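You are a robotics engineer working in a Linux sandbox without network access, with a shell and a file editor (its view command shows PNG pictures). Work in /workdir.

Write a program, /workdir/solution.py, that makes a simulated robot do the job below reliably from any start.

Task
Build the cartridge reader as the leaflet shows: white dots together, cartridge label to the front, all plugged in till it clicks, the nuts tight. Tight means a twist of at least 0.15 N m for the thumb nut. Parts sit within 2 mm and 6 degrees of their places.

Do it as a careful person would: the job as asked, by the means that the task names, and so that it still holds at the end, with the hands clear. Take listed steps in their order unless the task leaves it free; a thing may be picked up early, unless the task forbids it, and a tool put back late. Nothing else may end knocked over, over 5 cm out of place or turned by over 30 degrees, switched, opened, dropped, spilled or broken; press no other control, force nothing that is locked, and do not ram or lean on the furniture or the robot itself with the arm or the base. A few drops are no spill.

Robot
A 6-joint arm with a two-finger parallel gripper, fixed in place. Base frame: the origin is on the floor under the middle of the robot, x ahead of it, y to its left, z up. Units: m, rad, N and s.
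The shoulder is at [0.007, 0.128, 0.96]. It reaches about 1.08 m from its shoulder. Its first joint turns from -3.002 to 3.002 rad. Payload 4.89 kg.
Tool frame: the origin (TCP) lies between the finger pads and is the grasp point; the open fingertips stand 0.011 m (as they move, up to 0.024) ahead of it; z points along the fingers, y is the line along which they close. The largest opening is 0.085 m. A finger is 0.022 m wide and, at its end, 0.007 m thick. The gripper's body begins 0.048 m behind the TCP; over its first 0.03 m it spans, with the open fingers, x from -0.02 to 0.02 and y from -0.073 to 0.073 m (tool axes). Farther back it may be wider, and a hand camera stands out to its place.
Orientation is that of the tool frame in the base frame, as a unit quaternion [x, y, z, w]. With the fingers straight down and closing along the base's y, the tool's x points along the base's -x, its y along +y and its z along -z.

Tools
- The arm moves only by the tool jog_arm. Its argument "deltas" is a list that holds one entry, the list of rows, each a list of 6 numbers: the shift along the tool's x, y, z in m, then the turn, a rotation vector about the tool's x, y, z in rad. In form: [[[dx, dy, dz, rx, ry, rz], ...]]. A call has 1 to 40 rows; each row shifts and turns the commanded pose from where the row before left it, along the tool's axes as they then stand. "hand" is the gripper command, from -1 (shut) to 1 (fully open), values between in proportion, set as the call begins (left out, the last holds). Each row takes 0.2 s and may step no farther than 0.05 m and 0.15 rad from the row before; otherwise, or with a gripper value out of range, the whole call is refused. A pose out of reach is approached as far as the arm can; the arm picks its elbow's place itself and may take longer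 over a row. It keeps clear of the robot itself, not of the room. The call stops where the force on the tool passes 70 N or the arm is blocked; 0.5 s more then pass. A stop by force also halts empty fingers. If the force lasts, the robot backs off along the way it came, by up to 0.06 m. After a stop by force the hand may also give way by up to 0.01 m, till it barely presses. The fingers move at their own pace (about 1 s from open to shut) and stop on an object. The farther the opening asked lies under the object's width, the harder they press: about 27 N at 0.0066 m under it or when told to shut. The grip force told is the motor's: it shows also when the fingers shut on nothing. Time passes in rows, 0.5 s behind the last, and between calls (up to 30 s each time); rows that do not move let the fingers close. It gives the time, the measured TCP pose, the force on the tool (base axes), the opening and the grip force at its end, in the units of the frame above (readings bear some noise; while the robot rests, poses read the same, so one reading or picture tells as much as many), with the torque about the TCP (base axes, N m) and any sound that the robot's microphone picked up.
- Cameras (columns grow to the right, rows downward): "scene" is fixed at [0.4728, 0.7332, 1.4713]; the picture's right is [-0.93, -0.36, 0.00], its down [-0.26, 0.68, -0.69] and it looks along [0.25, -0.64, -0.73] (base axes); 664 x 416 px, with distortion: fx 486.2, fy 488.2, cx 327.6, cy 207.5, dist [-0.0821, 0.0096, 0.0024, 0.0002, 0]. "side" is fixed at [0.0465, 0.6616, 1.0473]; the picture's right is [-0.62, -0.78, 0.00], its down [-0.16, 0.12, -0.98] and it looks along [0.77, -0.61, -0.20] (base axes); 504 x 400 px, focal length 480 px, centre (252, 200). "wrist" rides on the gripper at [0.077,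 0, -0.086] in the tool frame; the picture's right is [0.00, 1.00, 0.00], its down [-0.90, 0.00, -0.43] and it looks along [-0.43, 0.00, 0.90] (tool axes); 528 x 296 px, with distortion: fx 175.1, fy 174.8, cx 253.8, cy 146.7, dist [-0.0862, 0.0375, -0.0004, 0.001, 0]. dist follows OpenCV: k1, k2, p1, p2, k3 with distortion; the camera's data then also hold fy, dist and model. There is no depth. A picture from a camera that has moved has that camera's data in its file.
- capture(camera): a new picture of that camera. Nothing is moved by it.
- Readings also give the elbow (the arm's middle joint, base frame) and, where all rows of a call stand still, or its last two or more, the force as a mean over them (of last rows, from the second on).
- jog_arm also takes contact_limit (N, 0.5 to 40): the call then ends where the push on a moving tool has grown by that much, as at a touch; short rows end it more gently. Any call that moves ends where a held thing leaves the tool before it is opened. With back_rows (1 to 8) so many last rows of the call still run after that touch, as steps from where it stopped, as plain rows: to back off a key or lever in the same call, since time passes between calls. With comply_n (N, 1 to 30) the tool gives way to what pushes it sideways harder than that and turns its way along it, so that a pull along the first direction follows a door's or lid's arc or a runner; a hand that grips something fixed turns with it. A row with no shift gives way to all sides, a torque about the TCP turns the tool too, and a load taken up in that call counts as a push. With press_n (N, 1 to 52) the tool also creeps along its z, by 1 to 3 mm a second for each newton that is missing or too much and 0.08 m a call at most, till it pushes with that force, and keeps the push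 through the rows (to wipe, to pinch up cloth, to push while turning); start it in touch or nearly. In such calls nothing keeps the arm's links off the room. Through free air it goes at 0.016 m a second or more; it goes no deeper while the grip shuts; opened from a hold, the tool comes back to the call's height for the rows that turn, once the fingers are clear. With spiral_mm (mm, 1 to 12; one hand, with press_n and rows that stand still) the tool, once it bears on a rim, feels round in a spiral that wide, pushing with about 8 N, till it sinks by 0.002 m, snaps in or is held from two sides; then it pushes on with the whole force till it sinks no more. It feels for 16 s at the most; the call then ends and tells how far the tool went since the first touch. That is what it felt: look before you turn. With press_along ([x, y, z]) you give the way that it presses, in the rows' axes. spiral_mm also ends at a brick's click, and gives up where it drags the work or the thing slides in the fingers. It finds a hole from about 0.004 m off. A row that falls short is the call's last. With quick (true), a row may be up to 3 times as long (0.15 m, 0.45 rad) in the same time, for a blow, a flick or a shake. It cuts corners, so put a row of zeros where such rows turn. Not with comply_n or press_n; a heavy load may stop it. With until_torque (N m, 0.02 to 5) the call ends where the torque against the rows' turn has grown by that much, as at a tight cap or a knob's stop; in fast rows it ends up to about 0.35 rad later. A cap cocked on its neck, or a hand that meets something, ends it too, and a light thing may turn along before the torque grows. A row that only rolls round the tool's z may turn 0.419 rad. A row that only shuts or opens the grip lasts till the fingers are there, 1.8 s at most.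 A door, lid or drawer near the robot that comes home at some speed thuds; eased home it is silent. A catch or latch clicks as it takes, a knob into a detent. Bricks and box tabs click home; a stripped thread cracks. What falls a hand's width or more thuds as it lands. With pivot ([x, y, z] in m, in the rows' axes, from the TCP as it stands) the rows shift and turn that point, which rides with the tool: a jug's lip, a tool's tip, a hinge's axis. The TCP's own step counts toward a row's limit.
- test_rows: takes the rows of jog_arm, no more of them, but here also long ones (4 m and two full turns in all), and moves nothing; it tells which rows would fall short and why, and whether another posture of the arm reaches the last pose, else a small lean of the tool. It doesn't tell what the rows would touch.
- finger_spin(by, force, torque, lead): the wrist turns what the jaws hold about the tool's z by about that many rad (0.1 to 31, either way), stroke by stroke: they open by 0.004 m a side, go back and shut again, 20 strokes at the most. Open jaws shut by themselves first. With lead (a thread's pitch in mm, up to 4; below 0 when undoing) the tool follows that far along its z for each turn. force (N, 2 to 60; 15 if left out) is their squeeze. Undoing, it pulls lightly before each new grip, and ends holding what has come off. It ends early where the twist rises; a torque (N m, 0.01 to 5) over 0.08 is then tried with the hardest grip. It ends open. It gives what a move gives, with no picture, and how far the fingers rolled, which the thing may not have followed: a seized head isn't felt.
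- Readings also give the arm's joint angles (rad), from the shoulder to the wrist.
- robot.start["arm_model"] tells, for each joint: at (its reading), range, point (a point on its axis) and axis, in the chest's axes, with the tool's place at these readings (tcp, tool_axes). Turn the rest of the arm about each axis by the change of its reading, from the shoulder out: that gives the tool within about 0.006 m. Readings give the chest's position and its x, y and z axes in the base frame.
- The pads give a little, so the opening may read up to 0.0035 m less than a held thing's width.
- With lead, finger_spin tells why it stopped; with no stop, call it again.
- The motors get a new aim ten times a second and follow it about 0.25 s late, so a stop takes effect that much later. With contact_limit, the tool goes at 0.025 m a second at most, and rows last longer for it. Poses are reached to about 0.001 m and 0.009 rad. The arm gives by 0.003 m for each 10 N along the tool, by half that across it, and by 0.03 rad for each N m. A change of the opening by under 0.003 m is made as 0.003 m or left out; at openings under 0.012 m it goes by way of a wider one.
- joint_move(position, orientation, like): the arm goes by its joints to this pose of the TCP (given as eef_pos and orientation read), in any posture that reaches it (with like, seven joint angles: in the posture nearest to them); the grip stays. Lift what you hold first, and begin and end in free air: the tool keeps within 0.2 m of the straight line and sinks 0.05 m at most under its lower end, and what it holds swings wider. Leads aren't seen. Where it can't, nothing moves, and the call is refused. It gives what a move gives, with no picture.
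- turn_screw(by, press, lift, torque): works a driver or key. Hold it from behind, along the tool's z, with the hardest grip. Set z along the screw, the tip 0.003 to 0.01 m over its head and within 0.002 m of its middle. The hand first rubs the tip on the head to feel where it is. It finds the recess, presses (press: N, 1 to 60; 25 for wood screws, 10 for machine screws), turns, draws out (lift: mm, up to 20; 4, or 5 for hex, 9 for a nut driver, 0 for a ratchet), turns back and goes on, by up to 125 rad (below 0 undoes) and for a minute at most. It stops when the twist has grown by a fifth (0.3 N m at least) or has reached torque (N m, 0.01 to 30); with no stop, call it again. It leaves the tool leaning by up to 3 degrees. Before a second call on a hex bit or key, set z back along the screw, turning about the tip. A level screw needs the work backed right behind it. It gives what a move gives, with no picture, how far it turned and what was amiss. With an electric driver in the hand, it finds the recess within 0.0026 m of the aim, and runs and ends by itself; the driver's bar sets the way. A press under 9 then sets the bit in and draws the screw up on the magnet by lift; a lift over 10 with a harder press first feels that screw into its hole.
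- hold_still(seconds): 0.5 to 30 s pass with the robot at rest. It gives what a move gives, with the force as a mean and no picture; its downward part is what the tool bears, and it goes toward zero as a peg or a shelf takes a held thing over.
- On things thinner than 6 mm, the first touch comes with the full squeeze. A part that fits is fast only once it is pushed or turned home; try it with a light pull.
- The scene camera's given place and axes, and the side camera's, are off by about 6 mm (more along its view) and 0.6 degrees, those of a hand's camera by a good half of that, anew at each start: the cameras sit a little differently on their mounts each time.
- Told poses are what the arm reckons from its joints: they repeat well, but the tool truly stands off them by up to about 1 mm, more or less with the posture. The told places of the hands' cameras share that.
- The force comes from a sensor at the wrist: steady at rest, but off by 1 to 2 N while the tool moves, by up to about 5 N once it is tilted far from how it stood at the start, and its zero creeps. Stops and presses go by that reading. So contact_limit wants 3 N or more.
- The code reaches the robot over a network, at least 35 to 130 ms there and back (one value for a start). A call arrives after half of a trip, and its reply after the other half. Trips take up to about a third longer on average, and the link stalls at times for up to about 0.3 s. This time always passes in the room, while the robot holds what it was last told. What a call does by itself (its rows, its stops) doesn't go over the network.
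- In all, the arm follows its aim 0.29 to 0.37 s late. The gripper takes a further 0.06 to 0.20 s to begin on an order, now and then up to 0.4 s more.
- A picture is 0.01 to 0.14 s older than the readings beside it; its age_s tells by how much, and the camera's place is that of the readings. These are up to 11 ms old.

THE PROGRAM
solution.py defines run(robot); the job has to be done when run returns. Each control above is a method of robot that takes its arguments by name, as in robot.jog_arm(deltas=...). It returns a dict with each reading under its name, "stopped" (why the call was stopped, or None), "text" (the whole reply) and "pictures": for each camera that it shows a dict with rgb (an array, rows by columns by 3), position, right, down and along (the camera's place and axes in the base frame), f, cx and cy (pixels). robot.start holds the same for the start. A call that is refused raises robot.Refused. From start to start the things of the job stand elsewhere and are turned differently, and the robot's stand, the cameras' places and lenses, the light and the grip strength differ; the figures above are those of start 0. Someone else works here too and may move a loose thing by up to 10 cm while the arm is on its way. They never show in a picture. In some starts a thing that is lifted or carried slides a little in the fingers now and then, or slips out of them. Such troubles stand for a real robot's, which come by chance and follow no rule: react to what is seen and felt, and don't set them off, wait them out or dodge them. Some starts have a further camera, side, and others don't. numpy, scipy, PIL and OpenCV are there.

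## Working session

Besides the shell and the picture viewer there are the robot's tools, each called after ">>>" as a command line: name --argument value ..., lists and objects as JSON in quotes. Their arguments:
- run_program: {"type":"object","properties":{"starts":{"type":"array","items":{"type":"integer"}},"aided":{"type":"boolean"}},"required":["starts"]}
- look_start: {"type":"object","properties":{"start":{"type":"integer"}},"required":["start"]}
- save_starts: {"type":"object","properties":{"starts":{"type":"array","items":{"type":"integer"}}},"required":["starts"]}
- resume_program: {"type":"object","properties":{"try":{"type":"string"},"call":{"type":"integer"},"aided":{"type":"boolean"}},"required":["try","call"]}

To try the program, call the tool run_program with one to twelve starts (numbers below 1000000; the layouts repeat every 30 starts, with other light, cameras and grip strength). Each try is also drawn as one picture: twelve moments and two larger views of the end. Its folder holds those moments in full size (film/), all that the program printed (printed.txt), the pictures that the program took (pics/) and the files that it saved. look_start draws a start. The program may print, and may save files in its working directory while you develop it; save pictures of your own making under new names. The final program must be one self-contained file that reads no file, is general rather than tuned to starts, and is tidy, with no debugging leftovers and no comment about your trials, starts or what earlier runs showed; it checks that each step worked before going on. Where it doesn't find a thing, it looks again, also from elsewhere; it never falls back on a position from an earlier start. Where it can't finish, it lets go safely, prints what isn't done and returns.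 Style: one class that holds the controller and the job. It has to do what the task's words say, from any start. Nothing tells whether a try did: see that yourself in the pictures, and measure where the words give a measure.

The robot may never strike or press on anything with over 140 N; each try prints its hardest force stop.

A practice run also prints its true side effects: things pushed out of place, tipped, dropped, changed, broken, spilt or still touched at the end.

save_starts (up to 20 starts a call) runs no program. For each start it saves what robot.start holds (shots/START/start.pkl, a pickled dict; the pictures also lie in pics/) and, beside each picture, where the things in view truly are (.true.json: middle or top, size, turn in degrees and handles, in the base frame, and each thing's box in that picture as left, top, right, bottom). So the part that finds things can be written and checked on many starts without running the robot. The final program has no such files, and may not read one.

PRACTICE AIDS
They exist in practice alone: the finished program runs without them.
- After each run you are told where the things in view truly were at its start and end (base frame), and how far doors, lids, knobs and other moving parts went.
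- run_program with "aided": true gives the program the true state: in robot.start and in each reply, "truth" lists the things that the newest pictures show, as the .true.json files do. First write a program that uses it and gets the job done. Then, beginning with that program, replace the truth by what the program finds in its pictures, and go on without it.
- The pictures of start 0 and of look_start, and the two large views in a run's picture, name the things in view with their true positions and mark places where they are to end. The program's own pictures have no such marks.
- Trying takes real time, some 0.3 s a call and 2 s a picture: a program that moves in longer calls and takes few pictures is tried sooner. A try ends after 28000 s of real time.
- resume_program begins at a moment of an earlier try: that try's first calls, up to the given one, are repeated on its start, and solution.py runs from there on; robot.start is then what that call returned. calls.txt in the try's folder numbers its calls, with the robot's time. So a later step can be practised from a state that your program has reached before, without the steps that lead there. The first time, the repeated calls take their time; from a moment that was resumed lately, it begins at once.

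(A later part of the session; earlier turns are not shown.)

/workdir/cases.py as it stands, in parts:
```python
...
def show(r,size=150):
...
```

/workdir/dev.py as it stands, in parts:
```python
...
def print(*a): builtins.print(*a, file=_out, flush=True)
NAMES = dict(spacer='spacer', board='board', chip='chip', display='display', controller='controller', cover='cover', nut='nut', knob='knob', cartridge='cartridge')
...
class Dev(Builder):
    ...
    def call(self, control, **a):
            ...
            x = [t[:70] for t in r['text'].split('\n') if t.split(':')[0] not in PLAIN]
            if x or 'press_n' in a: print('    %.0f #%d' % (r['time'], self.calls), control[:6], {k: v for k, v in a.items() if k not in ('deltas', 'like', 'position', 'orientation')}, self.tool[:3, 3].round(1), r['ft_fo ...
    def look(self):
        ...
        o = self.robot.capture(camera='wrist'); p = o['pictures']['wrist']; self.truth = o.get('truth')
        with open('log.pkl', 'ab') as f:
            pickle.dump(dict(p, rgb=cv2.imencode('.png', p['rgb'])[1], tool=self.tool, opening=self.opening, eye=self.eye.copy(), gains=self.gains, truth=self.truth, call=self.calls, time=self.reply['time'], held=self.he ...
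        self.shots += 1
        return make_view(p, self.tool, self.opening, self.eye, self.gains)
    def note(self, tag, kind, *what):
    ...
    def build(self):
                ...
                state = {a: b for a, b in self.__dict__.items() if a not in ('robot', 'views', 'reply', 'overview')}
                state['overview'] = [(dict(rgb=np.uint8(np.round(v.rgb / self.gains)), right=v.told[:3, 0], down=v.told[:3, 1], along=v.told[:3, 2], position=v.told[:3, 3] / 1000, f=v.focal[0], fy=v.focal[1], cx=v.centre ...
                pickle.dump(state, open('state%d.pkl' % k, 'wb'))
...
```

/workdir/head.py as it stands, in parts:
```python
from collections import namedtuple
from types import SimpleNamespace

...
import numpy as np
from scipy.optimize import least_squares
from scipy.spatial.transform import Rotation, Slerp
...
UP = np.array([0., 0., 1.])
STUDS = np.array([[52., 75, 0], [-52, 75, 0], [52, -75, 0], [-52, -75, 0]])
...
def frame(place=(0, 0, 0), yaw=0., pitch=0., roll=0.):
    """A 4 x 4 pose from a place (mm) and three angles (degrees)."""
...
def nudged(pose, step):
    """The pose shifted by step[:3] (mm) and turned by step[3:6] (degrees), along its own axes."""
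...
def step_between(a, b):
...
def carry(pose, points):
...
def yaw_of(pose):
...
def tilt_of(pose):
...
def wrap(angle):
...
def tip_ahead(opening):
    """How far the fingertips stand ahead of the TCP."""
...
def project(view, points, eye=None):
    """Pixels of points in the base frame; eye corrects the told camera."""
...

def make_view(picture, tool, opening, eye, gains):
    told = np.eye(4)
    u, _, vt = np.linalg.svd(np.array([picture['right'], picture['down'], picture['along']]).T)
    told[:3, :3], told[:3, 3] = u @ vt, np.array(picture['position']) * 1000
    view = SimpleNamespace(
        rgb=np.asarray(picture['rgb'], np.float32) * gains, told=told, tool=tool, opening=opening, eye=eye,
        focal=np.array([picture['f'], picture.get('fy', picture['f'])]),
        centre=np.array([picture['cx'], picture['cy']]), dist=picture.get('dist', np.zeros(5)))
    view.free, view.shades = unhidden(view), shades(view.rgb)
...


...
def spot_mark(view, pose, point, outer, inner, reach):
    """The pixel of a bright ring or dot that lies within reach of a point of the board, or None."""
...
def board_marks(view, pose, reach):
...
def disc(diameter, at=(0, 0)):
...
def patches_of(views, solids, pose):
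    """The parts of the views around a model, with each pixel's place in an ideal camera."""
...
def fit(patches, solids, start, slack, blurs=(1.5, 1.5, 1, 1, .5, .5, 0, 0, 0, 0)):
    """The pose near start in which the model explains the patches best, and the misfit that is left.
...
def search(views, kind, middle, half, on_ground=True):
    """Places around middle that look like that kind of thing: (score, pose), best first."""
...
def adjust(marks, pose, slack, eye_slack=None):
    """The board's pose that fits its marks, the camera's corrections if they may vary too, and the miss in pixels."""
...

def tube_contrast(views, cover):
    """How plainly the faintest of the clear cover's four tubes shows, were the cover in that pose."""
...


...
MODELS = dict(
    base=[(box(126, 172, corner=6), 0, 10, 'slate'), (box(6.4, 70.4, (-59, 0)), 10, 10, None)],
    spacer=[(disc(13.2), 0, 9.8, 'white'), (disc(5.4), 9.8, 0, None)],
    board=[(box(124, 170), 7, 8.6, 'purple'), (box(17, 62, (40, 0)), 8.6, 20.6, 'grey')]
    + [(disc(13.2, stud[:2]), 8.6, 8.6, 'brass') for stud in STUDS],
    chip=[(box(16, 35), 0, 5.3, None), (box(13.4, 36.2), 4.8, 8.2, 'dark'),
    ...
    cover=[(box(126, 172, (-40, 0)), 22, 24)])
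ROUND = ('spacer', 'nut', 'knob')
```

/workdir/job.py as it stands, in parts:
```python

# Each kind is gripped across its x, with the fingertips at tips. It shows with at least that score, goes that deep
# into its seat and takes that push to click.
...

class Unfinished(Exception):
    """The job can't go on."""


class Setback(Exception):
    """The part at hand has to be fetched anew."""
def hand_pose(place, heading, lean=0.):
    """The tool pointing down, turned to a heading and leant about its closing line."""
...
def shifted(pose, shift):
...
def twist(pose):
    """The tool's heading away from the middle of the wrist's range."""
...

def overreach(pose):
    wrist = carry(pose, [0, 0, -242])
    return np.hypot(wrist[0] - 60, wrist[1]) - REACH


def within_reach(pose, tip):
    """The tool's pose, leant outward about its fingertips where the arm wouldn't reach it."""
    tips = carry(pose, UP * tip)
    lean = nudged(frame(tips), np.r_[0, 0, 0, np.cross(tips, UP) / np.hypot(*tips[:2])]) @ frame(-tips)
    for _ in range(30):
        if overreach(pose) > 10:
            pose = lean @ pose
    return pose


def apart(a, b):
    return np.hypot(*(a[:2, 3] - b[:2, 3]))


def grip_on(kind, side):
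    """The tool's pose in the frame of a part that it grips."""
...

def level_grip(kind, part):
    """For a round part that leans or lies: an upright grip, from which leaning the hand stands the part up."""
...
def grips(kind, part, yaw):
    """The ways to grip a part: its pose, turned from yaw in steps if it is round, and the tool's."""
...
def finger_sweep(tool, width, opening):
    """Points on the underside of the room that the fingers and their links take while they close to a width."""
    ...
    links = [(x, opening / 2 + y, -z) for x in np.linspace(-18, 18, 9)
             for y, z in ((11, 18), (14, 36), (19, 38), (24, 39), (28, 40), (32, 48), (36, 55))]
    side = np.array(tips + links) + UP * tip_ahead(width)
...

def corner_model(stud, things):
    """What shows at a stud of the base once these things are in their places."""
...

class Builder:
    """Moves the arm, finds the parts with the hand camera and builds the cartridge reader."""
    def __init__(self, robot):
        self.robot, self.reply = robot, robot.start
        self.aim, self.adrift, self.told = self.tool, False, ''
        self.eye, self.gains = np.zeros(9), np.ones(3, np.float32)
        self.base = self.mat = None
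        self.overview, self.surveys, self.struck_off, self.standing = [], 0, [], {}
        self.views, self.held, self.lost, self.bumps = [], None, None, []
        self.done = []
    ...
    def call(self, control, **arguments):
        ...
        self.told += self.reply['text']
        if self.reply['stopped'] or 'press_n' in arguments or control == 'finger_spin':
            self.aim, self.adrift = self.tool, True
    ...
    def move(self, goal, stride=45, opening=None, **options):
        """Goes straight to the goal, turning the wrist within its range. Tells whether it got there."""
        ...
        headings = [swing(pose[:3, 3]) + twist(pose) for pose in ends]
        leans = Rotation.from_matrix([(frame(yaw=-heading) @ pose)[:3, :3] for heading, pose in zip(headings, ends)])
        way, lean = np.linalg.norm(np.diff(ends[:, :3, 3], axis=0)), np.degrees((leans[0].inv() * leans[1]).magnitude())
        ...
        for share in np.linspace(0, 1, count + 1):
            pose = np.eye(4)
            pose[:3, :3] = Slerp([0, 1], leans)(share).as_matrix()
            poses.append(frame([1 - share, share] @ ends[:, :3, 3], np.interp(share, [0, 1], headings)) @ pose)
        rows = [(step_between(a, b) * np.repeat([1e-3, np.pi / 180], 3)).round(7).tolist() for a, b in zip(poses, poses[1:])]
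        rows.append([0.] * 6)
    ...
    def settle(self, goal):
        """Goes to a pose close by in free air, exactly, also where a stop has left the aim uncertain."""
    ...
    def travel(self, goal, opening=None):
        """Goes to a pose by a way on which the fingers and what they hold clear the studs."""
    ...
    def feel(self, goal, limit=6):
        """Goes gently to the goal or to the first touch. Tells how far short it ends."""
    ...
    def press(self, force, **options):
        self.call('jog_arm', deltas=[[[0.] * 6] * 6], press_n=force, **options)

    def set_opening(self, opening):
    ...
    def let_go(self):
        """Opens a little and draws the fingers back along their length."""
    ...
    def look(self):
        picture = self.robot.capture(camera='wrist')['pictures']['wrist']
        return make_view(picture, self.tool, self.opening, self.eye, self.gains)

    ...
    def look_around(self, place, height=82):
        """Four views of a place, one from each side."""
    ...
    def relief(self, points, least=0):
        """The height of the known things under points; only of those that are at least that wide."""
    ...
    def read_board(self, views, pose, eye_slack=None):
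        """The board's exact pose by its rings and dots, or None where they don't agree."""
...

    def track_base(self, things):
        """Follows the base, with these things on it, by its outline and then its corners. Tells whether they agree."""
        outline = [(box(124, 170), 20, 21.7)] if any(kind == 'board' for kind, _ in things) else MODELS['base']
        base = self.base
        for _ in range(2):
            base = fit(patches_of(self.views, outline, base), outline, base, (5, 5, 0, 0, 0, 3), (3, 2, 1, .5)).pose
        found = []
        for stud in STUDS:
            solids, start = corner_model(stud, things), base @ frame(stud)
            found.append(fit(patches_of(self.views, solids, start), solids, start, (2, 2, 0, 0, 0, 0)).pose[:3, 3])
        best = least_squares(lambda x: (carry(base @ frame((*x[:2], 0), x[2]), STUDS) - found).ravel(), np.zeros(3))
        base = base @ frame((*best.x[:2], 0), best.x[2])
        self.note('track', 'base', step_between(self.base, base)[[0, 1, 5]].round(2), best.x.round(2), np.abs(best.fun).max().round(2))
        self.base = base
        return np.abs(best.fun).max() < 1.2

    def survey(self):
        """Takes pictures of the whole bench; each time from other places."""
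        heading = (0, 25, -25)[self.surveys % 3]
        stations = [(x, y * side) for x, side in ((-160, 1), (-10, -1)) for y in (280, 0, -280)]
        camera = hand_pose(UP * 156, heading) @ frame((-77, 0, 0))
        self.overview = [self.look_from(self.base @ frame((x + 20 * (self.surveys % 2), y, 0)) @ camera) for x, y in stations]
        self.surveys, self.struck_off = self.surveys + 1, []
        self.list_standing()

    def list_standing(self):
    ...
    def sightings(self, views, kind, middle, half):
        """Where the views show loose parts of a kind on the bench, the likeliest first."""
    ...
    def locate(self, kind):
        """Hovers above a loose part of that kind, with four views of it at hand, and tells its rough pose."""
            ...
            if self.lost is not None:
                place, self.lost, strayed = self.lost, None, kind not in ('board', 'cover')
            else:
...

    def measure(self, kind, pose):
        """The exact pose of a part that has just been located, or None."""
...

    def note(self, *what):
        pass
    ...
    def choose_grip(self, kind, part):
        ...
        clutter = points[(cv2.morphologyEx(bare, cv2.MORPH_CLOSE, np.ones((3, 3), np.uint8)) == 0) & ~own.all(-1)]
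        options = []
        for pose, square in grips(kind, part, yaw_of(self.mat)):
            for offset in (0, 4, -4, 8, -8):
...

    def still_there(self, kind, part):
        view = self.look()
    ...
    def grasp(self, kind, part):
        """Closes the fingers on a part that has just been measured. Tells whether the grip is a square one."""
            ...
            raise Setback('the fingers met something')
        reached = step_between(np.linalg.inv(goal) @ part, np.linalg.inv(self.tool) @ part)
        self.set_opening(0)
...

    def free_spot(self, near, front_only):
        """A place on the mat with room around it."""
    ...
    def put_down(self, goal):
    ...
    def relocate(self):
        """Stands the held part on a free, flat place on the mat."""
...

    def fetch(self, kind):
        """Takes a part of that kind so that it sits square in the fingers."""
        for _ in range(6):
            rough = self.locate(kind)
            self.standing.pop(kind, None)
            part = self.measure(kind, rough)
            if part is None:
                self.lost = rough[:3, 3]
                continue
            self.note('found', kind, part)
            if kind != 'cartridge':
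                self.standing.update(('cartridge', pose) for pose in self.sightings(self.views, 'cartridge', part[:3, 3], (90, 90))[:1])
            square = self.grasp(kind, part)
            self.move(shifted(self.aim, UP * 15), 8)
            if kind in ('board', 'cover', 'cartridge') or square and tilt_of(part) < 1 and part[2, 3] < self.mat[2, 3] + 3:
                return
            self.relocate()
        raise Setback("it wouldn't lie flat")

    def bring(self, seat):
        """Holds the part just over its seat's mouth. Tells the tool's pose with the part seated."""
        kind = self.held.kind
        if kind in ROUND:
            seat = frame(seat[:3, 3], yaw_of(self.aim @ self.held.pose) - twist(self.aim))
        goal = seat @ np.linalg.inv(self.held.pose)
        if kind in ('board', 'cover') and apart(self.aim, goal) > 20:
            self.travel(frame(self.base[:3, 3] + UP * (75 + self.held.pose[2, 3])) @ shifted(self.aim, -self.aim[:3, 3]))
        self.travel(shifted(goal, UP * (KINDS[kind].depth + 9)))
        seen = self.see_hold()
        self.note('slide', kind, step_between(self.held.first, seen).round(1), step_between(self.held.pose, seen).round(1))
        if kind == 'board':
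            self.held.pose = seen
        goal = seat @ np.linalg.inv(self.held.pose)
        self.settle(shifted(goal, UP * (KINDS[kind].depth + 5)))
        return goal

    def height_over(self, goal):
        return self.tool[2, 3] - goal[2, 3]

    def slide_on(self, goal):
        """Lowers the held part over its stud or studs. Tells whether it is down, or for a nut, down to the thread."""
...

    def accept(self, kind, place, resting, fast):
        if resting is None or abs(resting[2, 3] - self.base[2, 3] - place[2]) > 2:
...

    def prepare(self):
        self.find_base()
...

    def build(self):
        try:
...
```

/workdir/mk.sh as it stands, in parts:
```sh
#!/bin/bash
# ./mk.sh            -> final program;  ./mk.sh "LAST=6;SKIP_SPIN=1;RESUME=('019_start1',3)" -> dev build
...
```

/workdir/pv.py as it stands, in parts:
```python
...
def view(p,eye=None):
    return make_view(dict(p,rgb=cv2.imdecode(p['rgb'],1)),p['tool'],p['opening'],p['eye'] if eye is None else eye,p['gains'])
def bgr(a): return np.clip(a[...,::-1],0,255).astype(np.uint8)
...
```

```bash
cd /workdir && cp head.py head_v2.py && cp job.py job_v2.py && python - <<'E'
s=open('head.py').read()
s=s.replace("from scipy.optimize import least_squares","from scipy.optimize import least_squares, linprog")
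s=s.replace('''def make_view(picture, tool, opening, eye, gains):
    told = np.eye(4)
    u, _, vt = np.linalg.svd(np.array([picture['right'], picture['down'], picture['along']]).T)
    told[:3, :3], told[:3, 3] = u @ vt, np.array(picture['position']) * 1000
    view = SimpleNamespace(
        rgb=np.asarray(picture['rgb'], np.float32) * gains, told=told, tool=tool, opening=opening, eye=eye,
        focal=np.array([picture['f'], picture.get('fy', picture['f'])]),
''','''def make_view(picture, gap, opening, eye, gains):
    """A picture of the hand camera, whose told place lies by gap off the arm's readings."""
    told = frame(np.array(picture['position']) * 1000 - gap)
    u, _, vt = np.linalg.svd(np.array([picture['right'], picture['down'], picture['along']]).T)
    told[:3, :3] = u @ vt
    view = SimpleNamespace(
        rgb=np.asarray(picture['rgb'], np.float32) * gains, told=told, tool=told @ np.linalg.inv(MOUNT), eye=eye,
        opening=opening, focal=np.array([picture['f'], picture.get('fy', picture['f'])]),
''')
s=s.replace('''def tube_contrast(''','''def read_dot(views, kind, pose, slack):
    """The exact pose of a chip or module by its white dot, or None where that doesn't show."""
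    point = next(np.r_[outline.mean(0), high] for outline, _, high, name in MODELS[kind] if name == 'white')
    marks = [(view, point, spot_mark(view, pose, point, 2.2, 0, 3.4)) for view in views]
    marks = [mark for mark in marks if mark[2] is not None]
    if len(marks) < .7 * len(views):
        return None
    pose, _, miss = adjust(marks, pose, np.array(slack))
    return pose if miss < .6 else None


def read_cover(views, pose, slack):
    """The cover's exact pose by the bright rim of its clear plate, or None where that doesn't show."""
    outward = np.repeat([[1., 0, 0], [-1, 0, 0], [0, 1, 0], [0, -1, 0]], 12, 0)
    along = outward[:, [1, 0, 2]] * np.tile(np.linspace(-.8, .8, 12), 4)[:, None]
    rim = (outward + along) * [62.75, 85.75, 0] + [-40, 0, 24.1]
    for reach in (12, 4, 2):
        across = carry(pose, rim[:, None] + outward[:, None] * np.arange(-reach - 2, reach + 2.1, .25)[:, None])
        hits = []
        for view in views:
            pixels = project(view, across).astype(np.float32)
            red = cv2.remap(view.rgb[..., 0], pixels, None, cv2.INTER_CUBIC)
            ridge = red[:, 8:-8] - np.maximum(red[:, :-16], red[:, 16:])
            seen = cv2.remap(view.free, pixels, None, cv2.INTER_NEAREST).all(1) & (ridge.max(1) > 15)
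            hits += [(nudged(view.told, view.eye)[:3, 3], across[k, 8 + ridge[k].argmax()], rim[k], outward[k])
                     for k in np.flatnonzero(seen)]
        if len(hits) < 6 * len(views):
            return None
        cameras, points, rims, normals = np.swapaxes(hits, 0, 1)

        def misses(x):
            start, end = carry(np.linalg.inv(nudged(pose, x * slack)), [cameras, points])
            met = start + (end - start) * ((rims - start) / (end - start))[:, 2:]
            return np.r_[((met - rims) * normals).sum(1), .3 * x]

        best = least_squares(misses, np.zeros(6), loss='soft_l1', f_scale=.3)
        pose = nudged(pose, best.x * slack)
    return pose if (np.abs(best.fun[:-6]) < .6).sum() >= 14 * len(views) else None


def tube_contrast(''')
s=s.replace("ROUND = ('spacer', 'nut', 'knob')\n","""ROUND = ('spacer', 'nut', 'knob')
PLATES = ('board', 'cover')
# The parts that stand on two rows of pins: half the distance between the rows, and half their length.
PINS = dict(chip=(7.6, 17), display=(11.4, 15), controller=(7.6, 19))
MOUNT = frame((76.8, 0, -86), 90, 0, -25.49)
""")
open('head.py','w').write(s)

s=open('job.py').read()
def rep(a,b):
    global s
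    assert s.count(a)==1,(s.count(a),a)
    s=s.replace(a,b)
def block(start,end,new):
    global s
    i=s.index(start); j=s.index(end,i); s=s[:i]+new+s[j:]
block("# Each kind is gripped","class Unfinished",'''# Each kind is gripped across its x, with the fingertips at tips. It shows with at least that score, may slide in the
# fingers by play, goes that deep into its seat and takes that push to click.
Kind = namedtuple('Kind', 'tips width score play depth push')
KINDS = dict(
    spacer=Kind((0, 0, 1.5), 12.5, .55, 1.5, 46, 0), board=Kind((40, 0, 10.5), 16.5, .18, 0, 36, 0),
    chip=Kind((0, 0, 4.5), 16, .45, .6, 4, 24), display=Kind((0, 0, 6), 26.8, .2, .6, 7, 26),
    controller=Kind((0, 0, 5.5), 18.4, .18, .6, 7, 26), cover=Kind((0, 0, 26), 18.7, .28, 0, 35, 0),
    nut=Kind((0, 0, 3), 20, .42, 1, 10, 0), knob=Kind((0, 0, 5), 19.5, .5, 1, 12, 20),
    cartridge=Kind((0, 0, 42), 9, .25, .8, 32, 25))
# The leaflet's steps: each part's place in the frame of the base, whose x points to the back.
STEPS = [*(('spacer', (x, y, 10)) for x, y, _ in STUDS), ('board', (0, 0, 12.9)), ('chip', (8, 42, 22)),
         ('chip', (-28, 42, 22)), ('display', (-30, -10, 23.5)), ('controller', (8, -10, 23.5)), ('cover', (40, 0, 21.2)),
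         *(('nut', (x, y, 46)) for x, y, _ in STUDS), ('knob', (-12, -50, 48.5)), ('cartridge', (40, 0, 24.5))]
# Where a plug is tried, across and along its seat.
PROBES = [(0, 0), (.9, 0), (-.9, 0), (0, 1.3), (0, -1.3), (.9, 1.3), (-.9, -1.3), (.9, -1.3), (-.9, 1.3)]
BENCH = 744


''')
block("def overreach","def apart",'''def overreach(pose):
    """By how much the arm would have to be longer for a pose."""
    x, y, z = carry(pose, [0, 0, -242]) - [60, 0, 960]
    return np.hypot(np.sqrt(max(x * x + y * y - 133 ** 2, 0)) - 100, z) - 803


def within_reach(pose, tip):
    """The tool's pose, leant outward about its fingertips where the arm wouldn't reach it from above."""
    tips = carry(pose, UP * tip)
    lean = nudged(frame(tips), np.r_[0, 0, 0, np.cross(tips, UP) / np.hypot(*tips[:2])]) @ frame(-tips)
    for _ in range(30):
        if max(overreach(pose), overreach(nudged(pose, [0, 0, -80, 0, 0, 0]))) > 0:
            pose = lean @ pose
    return pose


''')
rep('''def level_grip(''','''def squared(held, kind):
    """A part's pose in the tool's frame, once the pads have turned its sides flat against them."""
    pivot = frame(carry(held, KINDS[kind].tips + UP * 4))
    turn = np.degrees(np.cross(held[:3, 0], [0, np.sign(held[1, 0]), 0]))
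    return nudged(pivot, np.r_[0, 0, 0, turn]) @ np.linalg.inv(pivot) @ held


def level_grip(''')
rep("for y, z in ((11, 18), (14, 36), (19, 38), (24, 39), (28, 40), (32, 48), (36, 55))]","for y, z in ((11, 18), (14, 36), (19, 38), (24, 41), (28, 44), (32, 50), (33, 56))]")
block("def corner_model","class Builder","")
rep("self.aim, self.adrift, self.told = self.tool, False, ''\n        self.eye, self.gains = np.zeros(9), np.ones(3, np.float32)",
    "self.aim, self.adrift, self.told = self.tool, True, ''\n        self.eye, self.gains, self.gaps = np.zeros(9), np.ones(3, np.float32), []")
rep("""if self.reply['stopped'] or 'press_n' in arguments or control == 'finger_spin':""",
    """if self.reply['stopped'] or 'out of reach' in self.reply['text'] or {'press_n', 'lead'} & set(arguments):""")
rep("(frame(yaw=-heading) @ pose)[:3, :3] for","(pose @ hand_pose(0, heading).T)[:3, :3] for")
rep('''            pose = np.eye(4)
            pose[:3, :3] = Slerp([0, 1], leans)(share).as_matrix()
            poses.append(frame([1 - share, share] @ ends[:, :3, 3], np.interp(share, [0, 1], headings)) @ pose)
''','''            pose = frame([1 - share, share] @ ends[:, :3, 3])
            pose[:3, :3] = Slerp([0, 1], leans)(share).as_matrix()
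            poses.append(pose @ hand_pose(0, np.interp(share, [0, 1], headings)))
''')
rep('''        self.call('jog_arm', deltas=[[[0.] * 6] * 6], press_n=force, **options)''','''        """Pushes straight down."""
        self.call('jog_arm', deltas=[[[0.] * 6] * 8], press_n=force, press_along=(-self.aim[2, :3]).tolist(), **options)''')
rep('''        return make_view(picture, self.tool, self.opening, self.eye, self.gains)''','''        self.gaps.append(np.array(picture['position']) * 1000 - (self.tool @ MOUNT)[:3, 3])
        return make_view(picture, np.mean(self.gaps, 0), self.opening, self.eye, self.gains)''')
block("    def track_base","    def survey",'''    def track_base(self, things):
        """Follows the base with these things on it: by the uppermost plate, else by its studs. Tells whether it could."""
        for kind, place in [thing for thing in things if thing[0] in PLATES][-1:]:
            pose = self.measure(kind, self.base @ frame(place))
            down = pose is not None and pose[2, 3] < self.base[2, 3] + place[2] + 2 and tilt_of(pose) < 1.5
            if down:
                base = frame([*carry(pose, np.negative(place))[:2], self.base[2, 3]], yaw_of(pose))
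                self.note('track', 'base', kind, step_between(self.base, base)[[0, 1, 5]].round(2), round(pose[2, 3] - base[2, 3] - place[2], 1))
                self.base = base
            return down
        base, found = self.base, []
        for _ in range(2):
            base = fit(self.views, MODELS['base'], base, (5, 5, 0, 0, 0, 3), (3, 2, 1, .5)).pose
        for stud in STUDS:
            spaced = any(np.allclose(place[:2], stud[:2]) for _, place in things)
            solids = [(disc(13.2), 10, 19.8), (disc(4), 19.8, 55)] if spaced else [(disc(4), 10, 55)]
            found.append(fit(self.views, solids, base @ frame(stud), (2, 2, 0, 0, 0, 0)).pose[:3, 3])
        best = least_squares(lambda x: (carry(base @ frame((*x[:2], 0), x[2]), STUDS) - found).ravel(), np.zeros(3))
        agreed = np.abs(best.fun).max() < 1.2
        self.note('track', 'base', step_between(self.base, base @ frame((*best.x[:2], 0), best.x[2]))[[0, 1, 5]].round(2), np.abs(best.fun).max().round(2))
        if agreed:
            self.base = base @ frame((*best.x[:2], 0), best.x[2])
        return agreed

'''.replace("fit(self.views, MODELS['base'], base,","fit(patches_of(self.views, MODELS['base'], base), MODELS['base'], base,").replace("fit(self.views, solids, base @ frame(stud),","fit(patches_of(self.views, solids, base @ frame(stud)), solids, base @ frame(stud),"))
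block("    def measure(self","    def note(",'''    def rests(self, kind, pose):
        """The ways in which a part on pins may rest on the known things around a pose."""
        across, along = PINS[kind]
        feet = np.array([(x, y, 0 if abs(x) == across else 3.5)
                         for x in np.linspace(-across, across, 7) for y in np.linspace(-along, along, 21)])
        level, poses = frame(pose[:3, 3], yaw_of(pose)), []
        for shift in ((0, 0, 0), (3.5, 0, 0), (-3.5, 0, 0), (0, 3.5, 0), (0, -3.5, 0)):
            ground = self.relief(carry(level, feet + shift)) - feet[:, 2]
            height, *slopes = linprog([1, 0, 0], -np.c_[np.ones(len(feet)), feet[:, :2]], -ground, bounds=(None, None)).x
            pitch, roll = np.degrees(np.arctan(slopes)) * [-1, 1]
            rest = frame([*pose[:2, 3], height], yaw_of(pose), pitch, roll)
            if all(np.abs(step_between(other, rest)).max() > 2 for other in poses):
                poses.append(rest)
        return poses

    def measure(self, kind, pose):
        """The exact pose of a part that the latest views show near a pose, or None."""
        if kind == 'board':
            return self.read_board(self.views, pose)
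        if kind == 'cover':
            return read_cover(self.views, pose, np.full(6, 5))
        solids, turn = MODELS[kind], 0 if kind in ROUND else 6
        pose = frame([*pose[:2, 3], self.relief(pose[:3, 3], 100)], yaw_of(pose))
        patches = patches_of(self.views, solids, pose)

        def best(starts, slack):
            return min((fit(patches, solids, start, slack) for start in starts), key=lambda result: result.misfit).pose

        if kind in PINS:
            starts = [shifted(rest, -8 * rest[:3, 2] * [1, 1, 0]) for rest in self.rests(kind, pose)]
            return best(starts, (3, 3, .2, 0, 0, turn))
        starts = [pose]
        if kind == 'spacer':
            starts += [pose @ frame(UP * 9, yaw, 25) @ frame(UP * -9) for yaw in range(0, 360, 90)]
            starts += [pose @ frame(UP * 6.5, yaw, 90) @ frame(UP * -5) for yaw in range(0, 180, 45)]
        elif pose[2, 3] > self.mat[2, 3] + 1:
            starts += [pose @ frame(UP * rise) for rise in (4, 8, 12)]
        free = best(starts, (3, 3, 3, 15, 15, turn))
        self.note('free', kind, free)
        if tilt_of(free) > 7:
            return free
        top = UP * solids[-1][1]
        return best([frame(carry(free, top) - top, yaw_of(free))], (3, 3, 1, 0, 0, turn))

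    def spot(self, kind, seat):
        """The pose of a part that the latest views show at its seat or just over it, or None."""
        if kind in PLATES:
            return self.measure(kind, seat)
        if kind in PINS:
            poses = [read_dot(self.views, kind, shifted(seat, UP * rise), (5, 5, 5, 0, 0, 0)) for rise in (0, 4)]
            return next((pose for pose in poses if pose is not None), None)
        score, pose = max((pair for rise in (0, 5) for pair in search(self.views, kind, seat[:3, 3] + UP * rise, (8, 8), False)),
                          key=lambda pair: pair[0], default=(0, seat))
        self.note('score', kind, round(score, 2))
        if score < KINDS[kind].score * .8:
            return None
        solids = [MODELS[kind][0], (disc(4), 9.8, 45)] if kind == 'spacer' else MODELS[kind]
        start = frame(pose[:3, 3], yaw_of(seat))
        return fit(patches_of(self.views, solids, start), solids, start, (3, 3, 3, 0, 0, 0)).pose

    def inspect(self, kind, place):
        """Looks at the work and follows the base. Tells the part's pose if it is at its place or just over it."""
        self.look_around(self.base[:3, 3], 112)
        self.track_base(self.done)
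        pose = self.spot(kind, self.base @ frame(place))
        if pose is None:
            return None
        if kind in ('spacer', *PLATES):
            self.track_base([*self.done, (kind, place)])
        off = step_between(self.base @ frame(place), pose)
        self.note('sits', kind, pose, off[[0, 1, 2, 5]].round(1))
        return pose if np.hypot(*off[:2]) < 2.5 and abs(off[5]) < 6 else None

''')
block("        options = []\n        for pose, square","    def still_there",'''        options, tip = [], tip_ahead(width)
        for pose, square in grips(kind, part, yaw_of(self.mat)):
            for offset, lean in product((0, 4, -4, 8, -8), (0, 14, -14) if kind in PINS else (0,)):
                tool = within_reach(square @ frame((offset, 0, tip), 0, lean) @ frame(UP * -tip), tip)
                sweep = finger_sweep(tool, width, width + 10)
                rise = max(0, (self.relief(sweep) + 1.2 - sweep[:, 2]).max())
                low = sweep[sweep[:, 2] < sweep[:, 2].min() + 10]
                gap = np.linalg.norm(low[:, None, :2] - clutter[:, :2], axis=-1).min(initial=6)
                bumped = sum(apart(tool, bump) < 3 and abs(wrap(2 * (yaw_of(tool) - yaw_of(bump)))) < 50 for bump in self.bumps)
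                plain = np.allclose(tool, square) and rise < 1.5
                cost = 1.5 * rise + 2 * (not plain) + (abs(offset) + abs(lean)) / 10 - gap / 2 + 4 * bumped + abs(twist(tool)) / 100
                options.append((cost, pose, shifted(tool, UP * rise), plain))
        return min(options, key=lambda option: option[0])[1:]

''')
block("        reached = step_between","    def free_spot",'''        planned = np.linalg.inv(goal) @ part
        reached = step_between(planned, np.linalg.inv(self.tool) @ part)
        self.set_opening(0)
        self.note('gripped', kind, part, square, round(self.opening, 1), step_between(part @ grip_on(kind, 90), goal).round(0))
        self.held = SimpleNamespace(kind=kind, home=self.aim, pose=squared(nudged(planned, [0, *reached[1:3], 0, 0, 0]), kind))
        if abs(self.opening - width) > 3:
            self.bumps.append(goal)
            raise Setback('the grip missed it')
        self.lost = None
        if kind in PLATES:
            return True
        self.held.seen = self.see_hold()
        off = np.full(6, np.inf) if self.held.seen is None else step_between(self.held.pose, self.held.seen)
        self.note('first', kind, off[:2].round(1))
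        if abs(off[0]) > .9 or abs(off[1]) > 2 or abs(self.opening - width) > 1.5:
            return False
        self.held.pose = nudged(self.held.pose, off * [0, .5, 0, 0, 0, 0])
        return square

    def see_hold(self):
        """The held part's pose in the tool's frame, as the hand camera sees it, or None."""
        kind, view = self.held.kind, self.look()
        pose = view.tool @ self.held.pose
        if kind == 'board':
            for reach in (12, 3, 2):
                marks = board_marks(view, pose, reach)
                if len(marks) < 2:
                    return None
                pose = adjust(marks, pose, np.array([.5, 3, 2, 5, 1, 1]))[0]
        elif kind == 'cover':
            pose = read_cover([view], pose, np.array([.3, 3, 1, 3, 1, .5]))
        elif kind in PINS:
            pose = read_dot([view], kind, pose, (5, 5, 0, 0, 0, 0))
        else:
            pose = fit(patches_of([view], MODELS[kind], pose), MODELS[kind], pose, (0, 2, 0, 0, 0, 0)).pose
        return None if pose is None else np.linalg.inv(view.tool) @ pose

''')
block("    def fetch(self","    def prepare",'''    def fetch(self, kind):
        """Takes a part of that kind so that it sits square in the fingers."""
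        for tries in range(6):
            rough = self.locate(kind)
            self.standing.pop(kind, None)
            part = self.measure(kind, rough)
            if part is None:
                self.lost = rough[:3, 3]
                continue
            self.note('found', kind, part)
            if kind != 'cartridge':
                self.standing.update(('cartridge', pose) for pose in self.sightings(self.views, 'cartridge', part[:3, 3], (90, 90))[:1])
            square = self.grasp(kind, part)
            self.move(shifted(self.aim, UP * 15), 8)
            flat = all(tilt_of(pose) < 1 for pose in [part] + (self.rests(kind, part) if kind in PINS else []))
            if kind in (*PLATES, 'cartridge') or (square or tries > 2) and flat and part[2, 3] < self.mat[2, 3] + 3:
                return
            self.relocate()
        raise Setback("it couldn't be taken squarely")

    def bring(self, seat):
        """Holds the part just over its seat's mouth. Tells the tool's pose with the part seated."""
        kind = self.held.kind
        if kind in ROUND:
            seat = frame(seat[:3, 3], yaw_of(self.aim @ self.held.pose) - twist(self.aim))
        goal = seat @ np.linalg.inv(self.held.pose)
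        if kind in PLATES and apart(self.aim, goal) > 20:
            self.travel(frame(self.base[:3, 3] + UP * (75 + self.held.pose[2, 3])) @ shifted(self.aim, -self.aim[:3, 3]))
        self.travel(shifted(goal, UP * (KINDS[kind].depth + 9)))
        seen = self.see_hold()
        self.note('slide', kind, seen is not None and step_between(self.held.pose if kind in PLATES or self.held.seen is None else self.held.seen, seen).round(1))
        if kind in PLATES:
            self.held.pose = self.held.pose if seen is None else seen
        elif self.slides < 4 and self.held.seen is not None:
            if seen is None or np.abs(step_between(self.held.seen, seen)).max() > KINDS[kind].play:
                self.slides += 1
                self.put_down(self.held.home)
                raise Setback('it slid in the fingers')
        return seat @ np.linalg.inv(self.held.pose)

    def height_over(self, goal):
        return self.tool[2, 3] - goal[2, 3]

    def slide_on(self, goal):
        """Lowers the held part over its stud or studs. Tells whether it is down, or for a nut, down to the thread."""
        kind = self.held.kind
        self.settle(shifted(goal, UP * (KINDS[kind].depth + 5)))
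        self.feel(shifted(goal, UP * -1), 4)
        self.note('touch', kind, self.height_over(goal))
        for _ in range(2):
            if self.height_over(goal) > 7:
                self.press(8, spiral_mm=4 if kind in ROUND else 3)
                self.note('spiral', kind, step_between(goal, self.tool).round(1))
        return self.height_over(goal) < (8.5 if kind == 'nut' else 7)

    def plug_in(self, goal):
        """Tries the held part around its seat with light pushes. Tells whether it went in."""
        kind, hover = self.held.kind, KINDS[self.held.kind].depth + 4
        for across, along in PROBES:
            aim = goal @ frame((along, across, 0))
            self.settle(shifted(aim, UP * hover))
            self.feel(aim, 4)
            touch = self.height_over(goal)
            self.note('touch', kind, step_between(goal, self.tool).round(1))
            self.press(13)
            self.note('pressed', kind, step_between(goal, self.tool).round(1))
            if self.height_over(goal) < max(2.4, min(touch, 9) - 1.5):
                return True
            hover = self.height_over(goal) + 4
            self.move(shifted(self.aim, UP * 4))
        return False

    def insert(self, seat):
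        """Puts the held part into its seat, or back where it came from."""
        kind = KINDS[self.held.kind]
        goal = self.bring(seat)
        if not (self.plug_in if kind.push else self.slide_on)(goal):
            self.move(shifted(self.aim, UP * (kind.depth + 9 - self.height_over(goal))), 5)
            self.put_down(self.held.home)
            raise Setback("it wouldn't go into its place")

    def push_home(self):
        for more in (0, 6, 12):
            if 'snap' not in self.told:
                self.press(KINDS[self.held.kind].push + more)

    def tighten(self):
        self.held = None
        for _ in range(6):
            if 'rose to the torque' not in self.told:
                self.call('finger_spin', by=31, lead=.8, torque=.22)
        self.move(shifted(self.aim, UP * 35), 12)

    # The job

    def install(self, kind, place):
        """Puts a part of that kind in its place, makes it fast and checks it."""
        resting, pushes, self.lost, self.bumps, self.slides = None, 0, None, [], 0
        for _ in range(10):
            self.told = ''
            try:
                if resting is None:
                    self.fetch(kind)
                else:
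                    self.grasp(kind, resting)
                if resting is None or kind in ('spacer', *PLATES):
                    self.insert(self.base @ frame(place))
                if kind == 'nut':
                    self.tighten()
                elif KINDS[kind].push:
                    self.push_home()
                    pushes += 1
            except Setback as setback:
                print(f'Another try at the {kind}: {setback}.')
            self.let_go()
            resting = self.inspect(kind, place)
            if self.accept(kind, np.inf if resting is None else resting[2, 3] - self.base[2, 3] - place[2], pushes):
                self.done.append((kind, place))
                self.note('done', kind, self.base @ frame(place))
                return
            if self.lost is None:
                self.lost = carry(self.base, place)
        raise Unfinished(f"the {kind} couldn't be put in its place")

    def accept(self, kind, height, pushes):
        """Whether a part is home, by what was heard and felt and by its height over its seat."""
        if KINDS[kind].push:
            return 'snap' in self.told or pushes > 2 and height < .6
        if kind == 'nut':
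            return 'rose to the torque' in self.told and height < 1.2
        return abs(height) < 2

''')
rep("self.views, self.held, self.lost, self.bumps = [], None, None, []","self.views, self.held, self.lost, self.bumps, self.slides = [], None, None, [], 0")
rep("kind not in ('board', 'cover')","kind not in PLATES")
open('job.py','w').write(s)
s=open('head.py').read()
s=s.replace("from types import","from itertools import product\nfrom types import")
open('head.py','w').write(s)

s=open('dev.py').read()
rep("r['ft_force'], 'w%.1f' % self.opening, x)","r['ft_force'], r['wrist_torque'], 'w%.1f' % self.opening, x)")
rep("if k not in ('deltas', 'like',","if k not in ('deltas', 'press_along', 'like',")
rep("        with open('log.pkl', 'ab') as f:\n            pickle.dump(dict(p,","        self.gaps.append(np.array(p['position']) * 1000 - (self.tool @ MOUNT)[:3, 3]); gap = np.mean(self.gaps, 0)\n        with open('log.pkl', 'ab') as f:\n            pickle.dump(dict(p, gap=gap, mat=self.mat,")
rep("return make_view(p, self.tool,","return make_view(p, gap,")
block("    def accept(","    def build",'''    def accept(self, kind, height, pushes):
        ok = super().accept(kind, height, pushes) or SKIP_SPIN and kind == 'nut' and height < 7
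        T = [t for t in self.truth or [] if NAMES[kind] in t['name']]
        if not ok:
            print('   NOT ACCEPTED', round(height, 1), [(carry(np.linalg.inv(self.base), np.array(t['centre']) * 1000).round(0), t['yaw'], t['tilt']) for t in T])
        return ok
    def tighten(self):
        if not SKIP_SPIN: return super().tighten()
''')
rep("dist=v.dist), v.tool, v.opening)","dist=v.dist), 0, v.opening)")
open('dev.py','w').write(s)
s=open('pv.py').read()
rep(",p['tool'],p['opening'],p['eye']",",p.get('gap',0),p['opening'],p['eye']")
open('pv.py','w').write(s)
E
./mk.sh "SKIP_SPIN=1"; export OPENBLAS_NUM_THREADS=1; cat > t21.py <<'E'
from pv import *
import re,time
np.set_printoptions(suppress=True,linewidth=200,precision=1)
print(MOUNT.round(4).tolist())
class R: start=dict(eef_pos=[.5,0,1],orientation=[0,1,0,0],width=.085)
H=dict(chip=4, display=6, controller=6.3,cover=17)
for s in (0,1,2,3,5,6,7,8,9,14,23):
    L=load('021',s); txt=open(f'runs/021_start{s}/out.txt').read(); n=0
    mat=[p['base'] for p in L if p['base'] is not None and p['call']>40][0]
    for m in re.finditer(r'p(\d+) found (chip|display|controller|cover) \[([^\]]*)\]',txt):
        i=int(m[1]); kind=m[2]; n+=kind=='controller'
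        if n>2 and kind=='controller' or s in(0,23) and i>100: continue
        b=Builder(R); b.views=[view(p) for p in L[i-3:i+1]]; b.base=L[i]['base']; b.mat=mat; b.done=L[i]['done']
        place=np.array([float(x) for x in m[3].split()])
        rough=min(b.sightings(b.views,kind,place,(120,120)),key=lambda p:apart(p,frame(place))); t0=time.time()
        part=b.measure(kind,rough); c=carry(part,[-40*(kind=='cover'),0,H[kind]])
        t=min([t for t in L[i]['truth'] if kind in t['name']],key=lambda t:np.linalg.norm(np.array(t['centre'])*1000-c))
        print(s,i,kind,'tilt %.1f true %d'%(tilt_of(part),t['tilt']),'err',c-np.array(t['centre'])*1000,'yaw %.1f'%wrap(yaw_of(part)-t['yaw']-90),kind in PINS and [round(tilt_of(p)) for p in b.rests(kind,part)],'%.1fs'%(time.time()-t0), '***'*int(abs(tilt_of(part)-t['tilt'])>3))
E
python t21.py
```

```text
[[0.0, -0.9027, -0.4304, 76.8], [1.0, 0.0, 0.0, 0.0], [0.0, -0.4304, 0.9027, -86.0], [0.0, 0.0, 0.0, 1.0]]
0 78 chip tilt 0.0 true 0 err [-0.   0.8  0.2] yaw 0.7 [0] 0.1s 
0 87 chip tilt 0.0 true 0 err [0.  0.7 0.5] yaw 0.6 [0] 0.1s 
0 96 chip tilt 0.0 true 0 err [-0.2  1.   0.5] yaw 0.7 [0] 0.1s 
1 126 chip tilt 0.0 true 0 err [ 0.2  0.5 -0. ] yaw 0.1 [0] 0.1s 
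1 137 chip tilt 0.0 true 0 err [ 0.4  0.  -0. ] yaw 0.4 [0] 0.1s 
1 148 display tilt 0.0 true 0 err [ 0.1  0.2 -0.5] yaw -0.6 [0] 0.2s 
1 159 controller tilt 8.3 true 9 err [-0.2 -0.3 -0.9] yaw -0.1 [9] 0.2s 
1 165 controller tilt 0.0 true 0 err [-0.2 -0.4 -0.8] yaw -0.0 [0] 0.2s 
1 176 cover tilt 1.3 true 2 err [-0.2  0.7  0.6] yaw 0.4 False 0.0s 
2 102 chip tilt 0.0 true 0 err [-0.6  0.1 -0.5] yaw 0.1 [0] 0.1s 
2 113 chip tilt 0.0 true 0 err [-0.3 -0.2 -0.3] yaw -0.0 [0] 0.1s 
2 124 display tilt 10.0 true 10 err [ 0.1 -0.4 -0.8] yaw 0.5 [10] 0.2s 
2 130 display tilt 0.0 true 0 err [-0.6 -0.1 -0.6] yaw -0.4 [0] 0.2s 
2 141 controller tilt 0.0 true 0 err [-0.3 -0.1 -1.3] yaw -0.2 [0] 0.2s 
2 168 controller tilt 0.0 true 0 err [-0.8  0.1 -0.9] yaw -0.3 [0] 0.2s 
3 97 chip tilt 0.0 true 0 err [ 0.6 -0.1 -0.2] yaw 0.2 [0] 0.1s 
3 108 chip tilt 8.6 true 9 err [ 0.2 -0.3 -0.4] yaw -0.3 [9] 0.1s 
3 128 chip tilt 0.0 true 0 err [ 0.2  0.3 -0.3] yaw -0.0 [0] 0.1s 
3 140 display tilt 0.0 true 0 err [ 0.5 -0.3 -0.7] yaw 0.4 [0] 0.1s 
5 90 chip tilt 0.0 true 0 err [-0.4 -0.  -0.4] yaw -0.3 [0] 0.1s 
5 101 chip tilt 0.0 true 0 err [-0.5 -0.4 -0.5] yaw 0.2 [0] 0.1s 
5 112 display tilt 11.0 true 14 err [ 0.2 -0.3 -1.7] yaw -0.4 [13, 0] 0.1s ***
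5 118 display tilt 0.0 true 0 err [-0.1 -0.6 -0.5] yaw -0.2 [0] 0.2s 
5 129 controller tilt 0.0 true 0 err [-0.1 -1.4 -1. ] yaw -0.2 [0] 0.2s 
5 142 controller tilt 0.0 true 0 err [-0.2 -0.6 -1.2] yaw -0.5 [0] 0.2s 
5 153 cover tilt 0.2 true 0 err [ 0.1 -0.4 -0.3] yaw -0.6 False 0.0s 
6 84 chip tilt 0.0 true 0 err [-1.  -0.2 -0.6] yaw -0.3 [0] 0.1s 
6 95 chip tilt 0.0 true 0 err [-1.1 -0.5 -0.8] yaw -0.0 [0] 0.1s 
6 106 display tilt 10.0 true 10 err [-1.4 -0.6 -1.2] yaw -0.0 [10, 0] 0.3s 
6 112 display tilt 0.0 true 0 err [-0.6 -0.5 -1. ] yaw -0.1 [0] 0.1s 
6 125 display tilt 0.0 true 0 err [-0.7 -1.  -1. ] yaw 0.2 [0] 0.1s 
6 137 controller tilt 0.0 true 0 err [-0.6 -0.5 -1.7] yaw 0.1 [0] 0.2s 
6 146 controller tilt 0.0 true 0 err [-0.6 -0.3 -1.8] yaw -0.0 [0] 0.2s 
7 118 chip tilt 0.0 true 0 err [-0.3 -0.4 -0. ] yaw 0.5 [0, 15] 0.2s 
7 129 chip tilt 0.0 true 0 err [-0.4 -0.1  0.2] yaw 0.3 [0] 0.1s 
7 140 display tilt 11.0 true 13 err [ 0.  -0.  -1.2] yaw 0.5 [13, 0] 0.3s 
7 146 display tilt 0.0 true 0 err [-0.5  0.2 -0.2] yaw 0.4 [0] 0.2s 
7 157 controller tilt 0.0 true 0 err [-0.2  0.  -0.9] yaw 0.4 [0] 0.2s 
7 163 controller tilt 0.0 true 0 err [ 0.3 -0.5 -0.7] yaw 0.3 [0] 0.2s 
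8 78 chip tilt 0.0 true 0 err [ 0.1 -0.3 -0.3] yaw 0.1 [0] 0.1s 
8 89 chip tilt 18.2 true 7 err [ 0.4 -0.4 -0. ] yaw 0.7 [4, 18, 4, 0] 0.2s ***
8 113 chip tilt 0.0 true 0 err [ 0.2 -0.3 -0.3] yaw 0.3 [0] 0.1s 
8 124 display tilt 0.0 true 0 err [ 0.4 -0.2 -0.5] yaw -0.1 [0] 0.2s 
8 135 controller tilt 8.0 true 8 err [ 0.2 -0.1 -0.1] yaw 0.0 [9] 0.2s 
8 145 controller tilt 0.0 true 0 err [ 0.1  0.3 -1.2] yaw -0.0 [0] 0.2s 
9 123 chip tilt 0.0 true 0 err [-0.3  0.7  0.1] yaw -0.1 [0] 0.1s 
9 134 chip tilt 14.7 true 15 err [-0.7  0.8 -0.1] yaw 0.2 [15, 0] 0.2s 
9 140 chip tilt 0.0 true 0 err [-0.5  0.3  0.2] yaw 0.2 [0] 0.1s 
9 151 display tilt 10.0 true 10 err [-0.7  0.5 -0.5] yaw 0.0 [10] 0.2s 
14 95 chip tilt 0.0 true 0 err [-0.5  0.6 -0.3] yaw 0.2 [0] 0.1s 
14 106 chip tilt 0.0 true 0 err [-0.8  0.4 -0.2] yaw -0.8 [0] 0.1s 
14 117 display tilt 10.0 true 10 err [-0.3  0.3 -0.8] yaw 0.2 [10] 0.1s 
14 123 display tilt 0.0 true 0 err [-0.2  0.2 -0.6] yaw 0.3 [0] 0.2s 
14 134 controller tilt 14.7 true 15 err [-0.7  1.1 -0.2] yaw 0.7 [15] 0.2s 
14 140 controller tilt 0.0 true 0 err [-0.7  0.7 -1.2] yaw 0.3 [0] 0.2s 
23 84 chip tilt 0.0 true 0 err [-0.3  0.4  0.2] yaw -0.4 [0] 0.1s 
23 93 chip tilt 0.0 true 0 err [-0.4  0.3  0.2] yaw -0.4 [0] 0.1s 
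```

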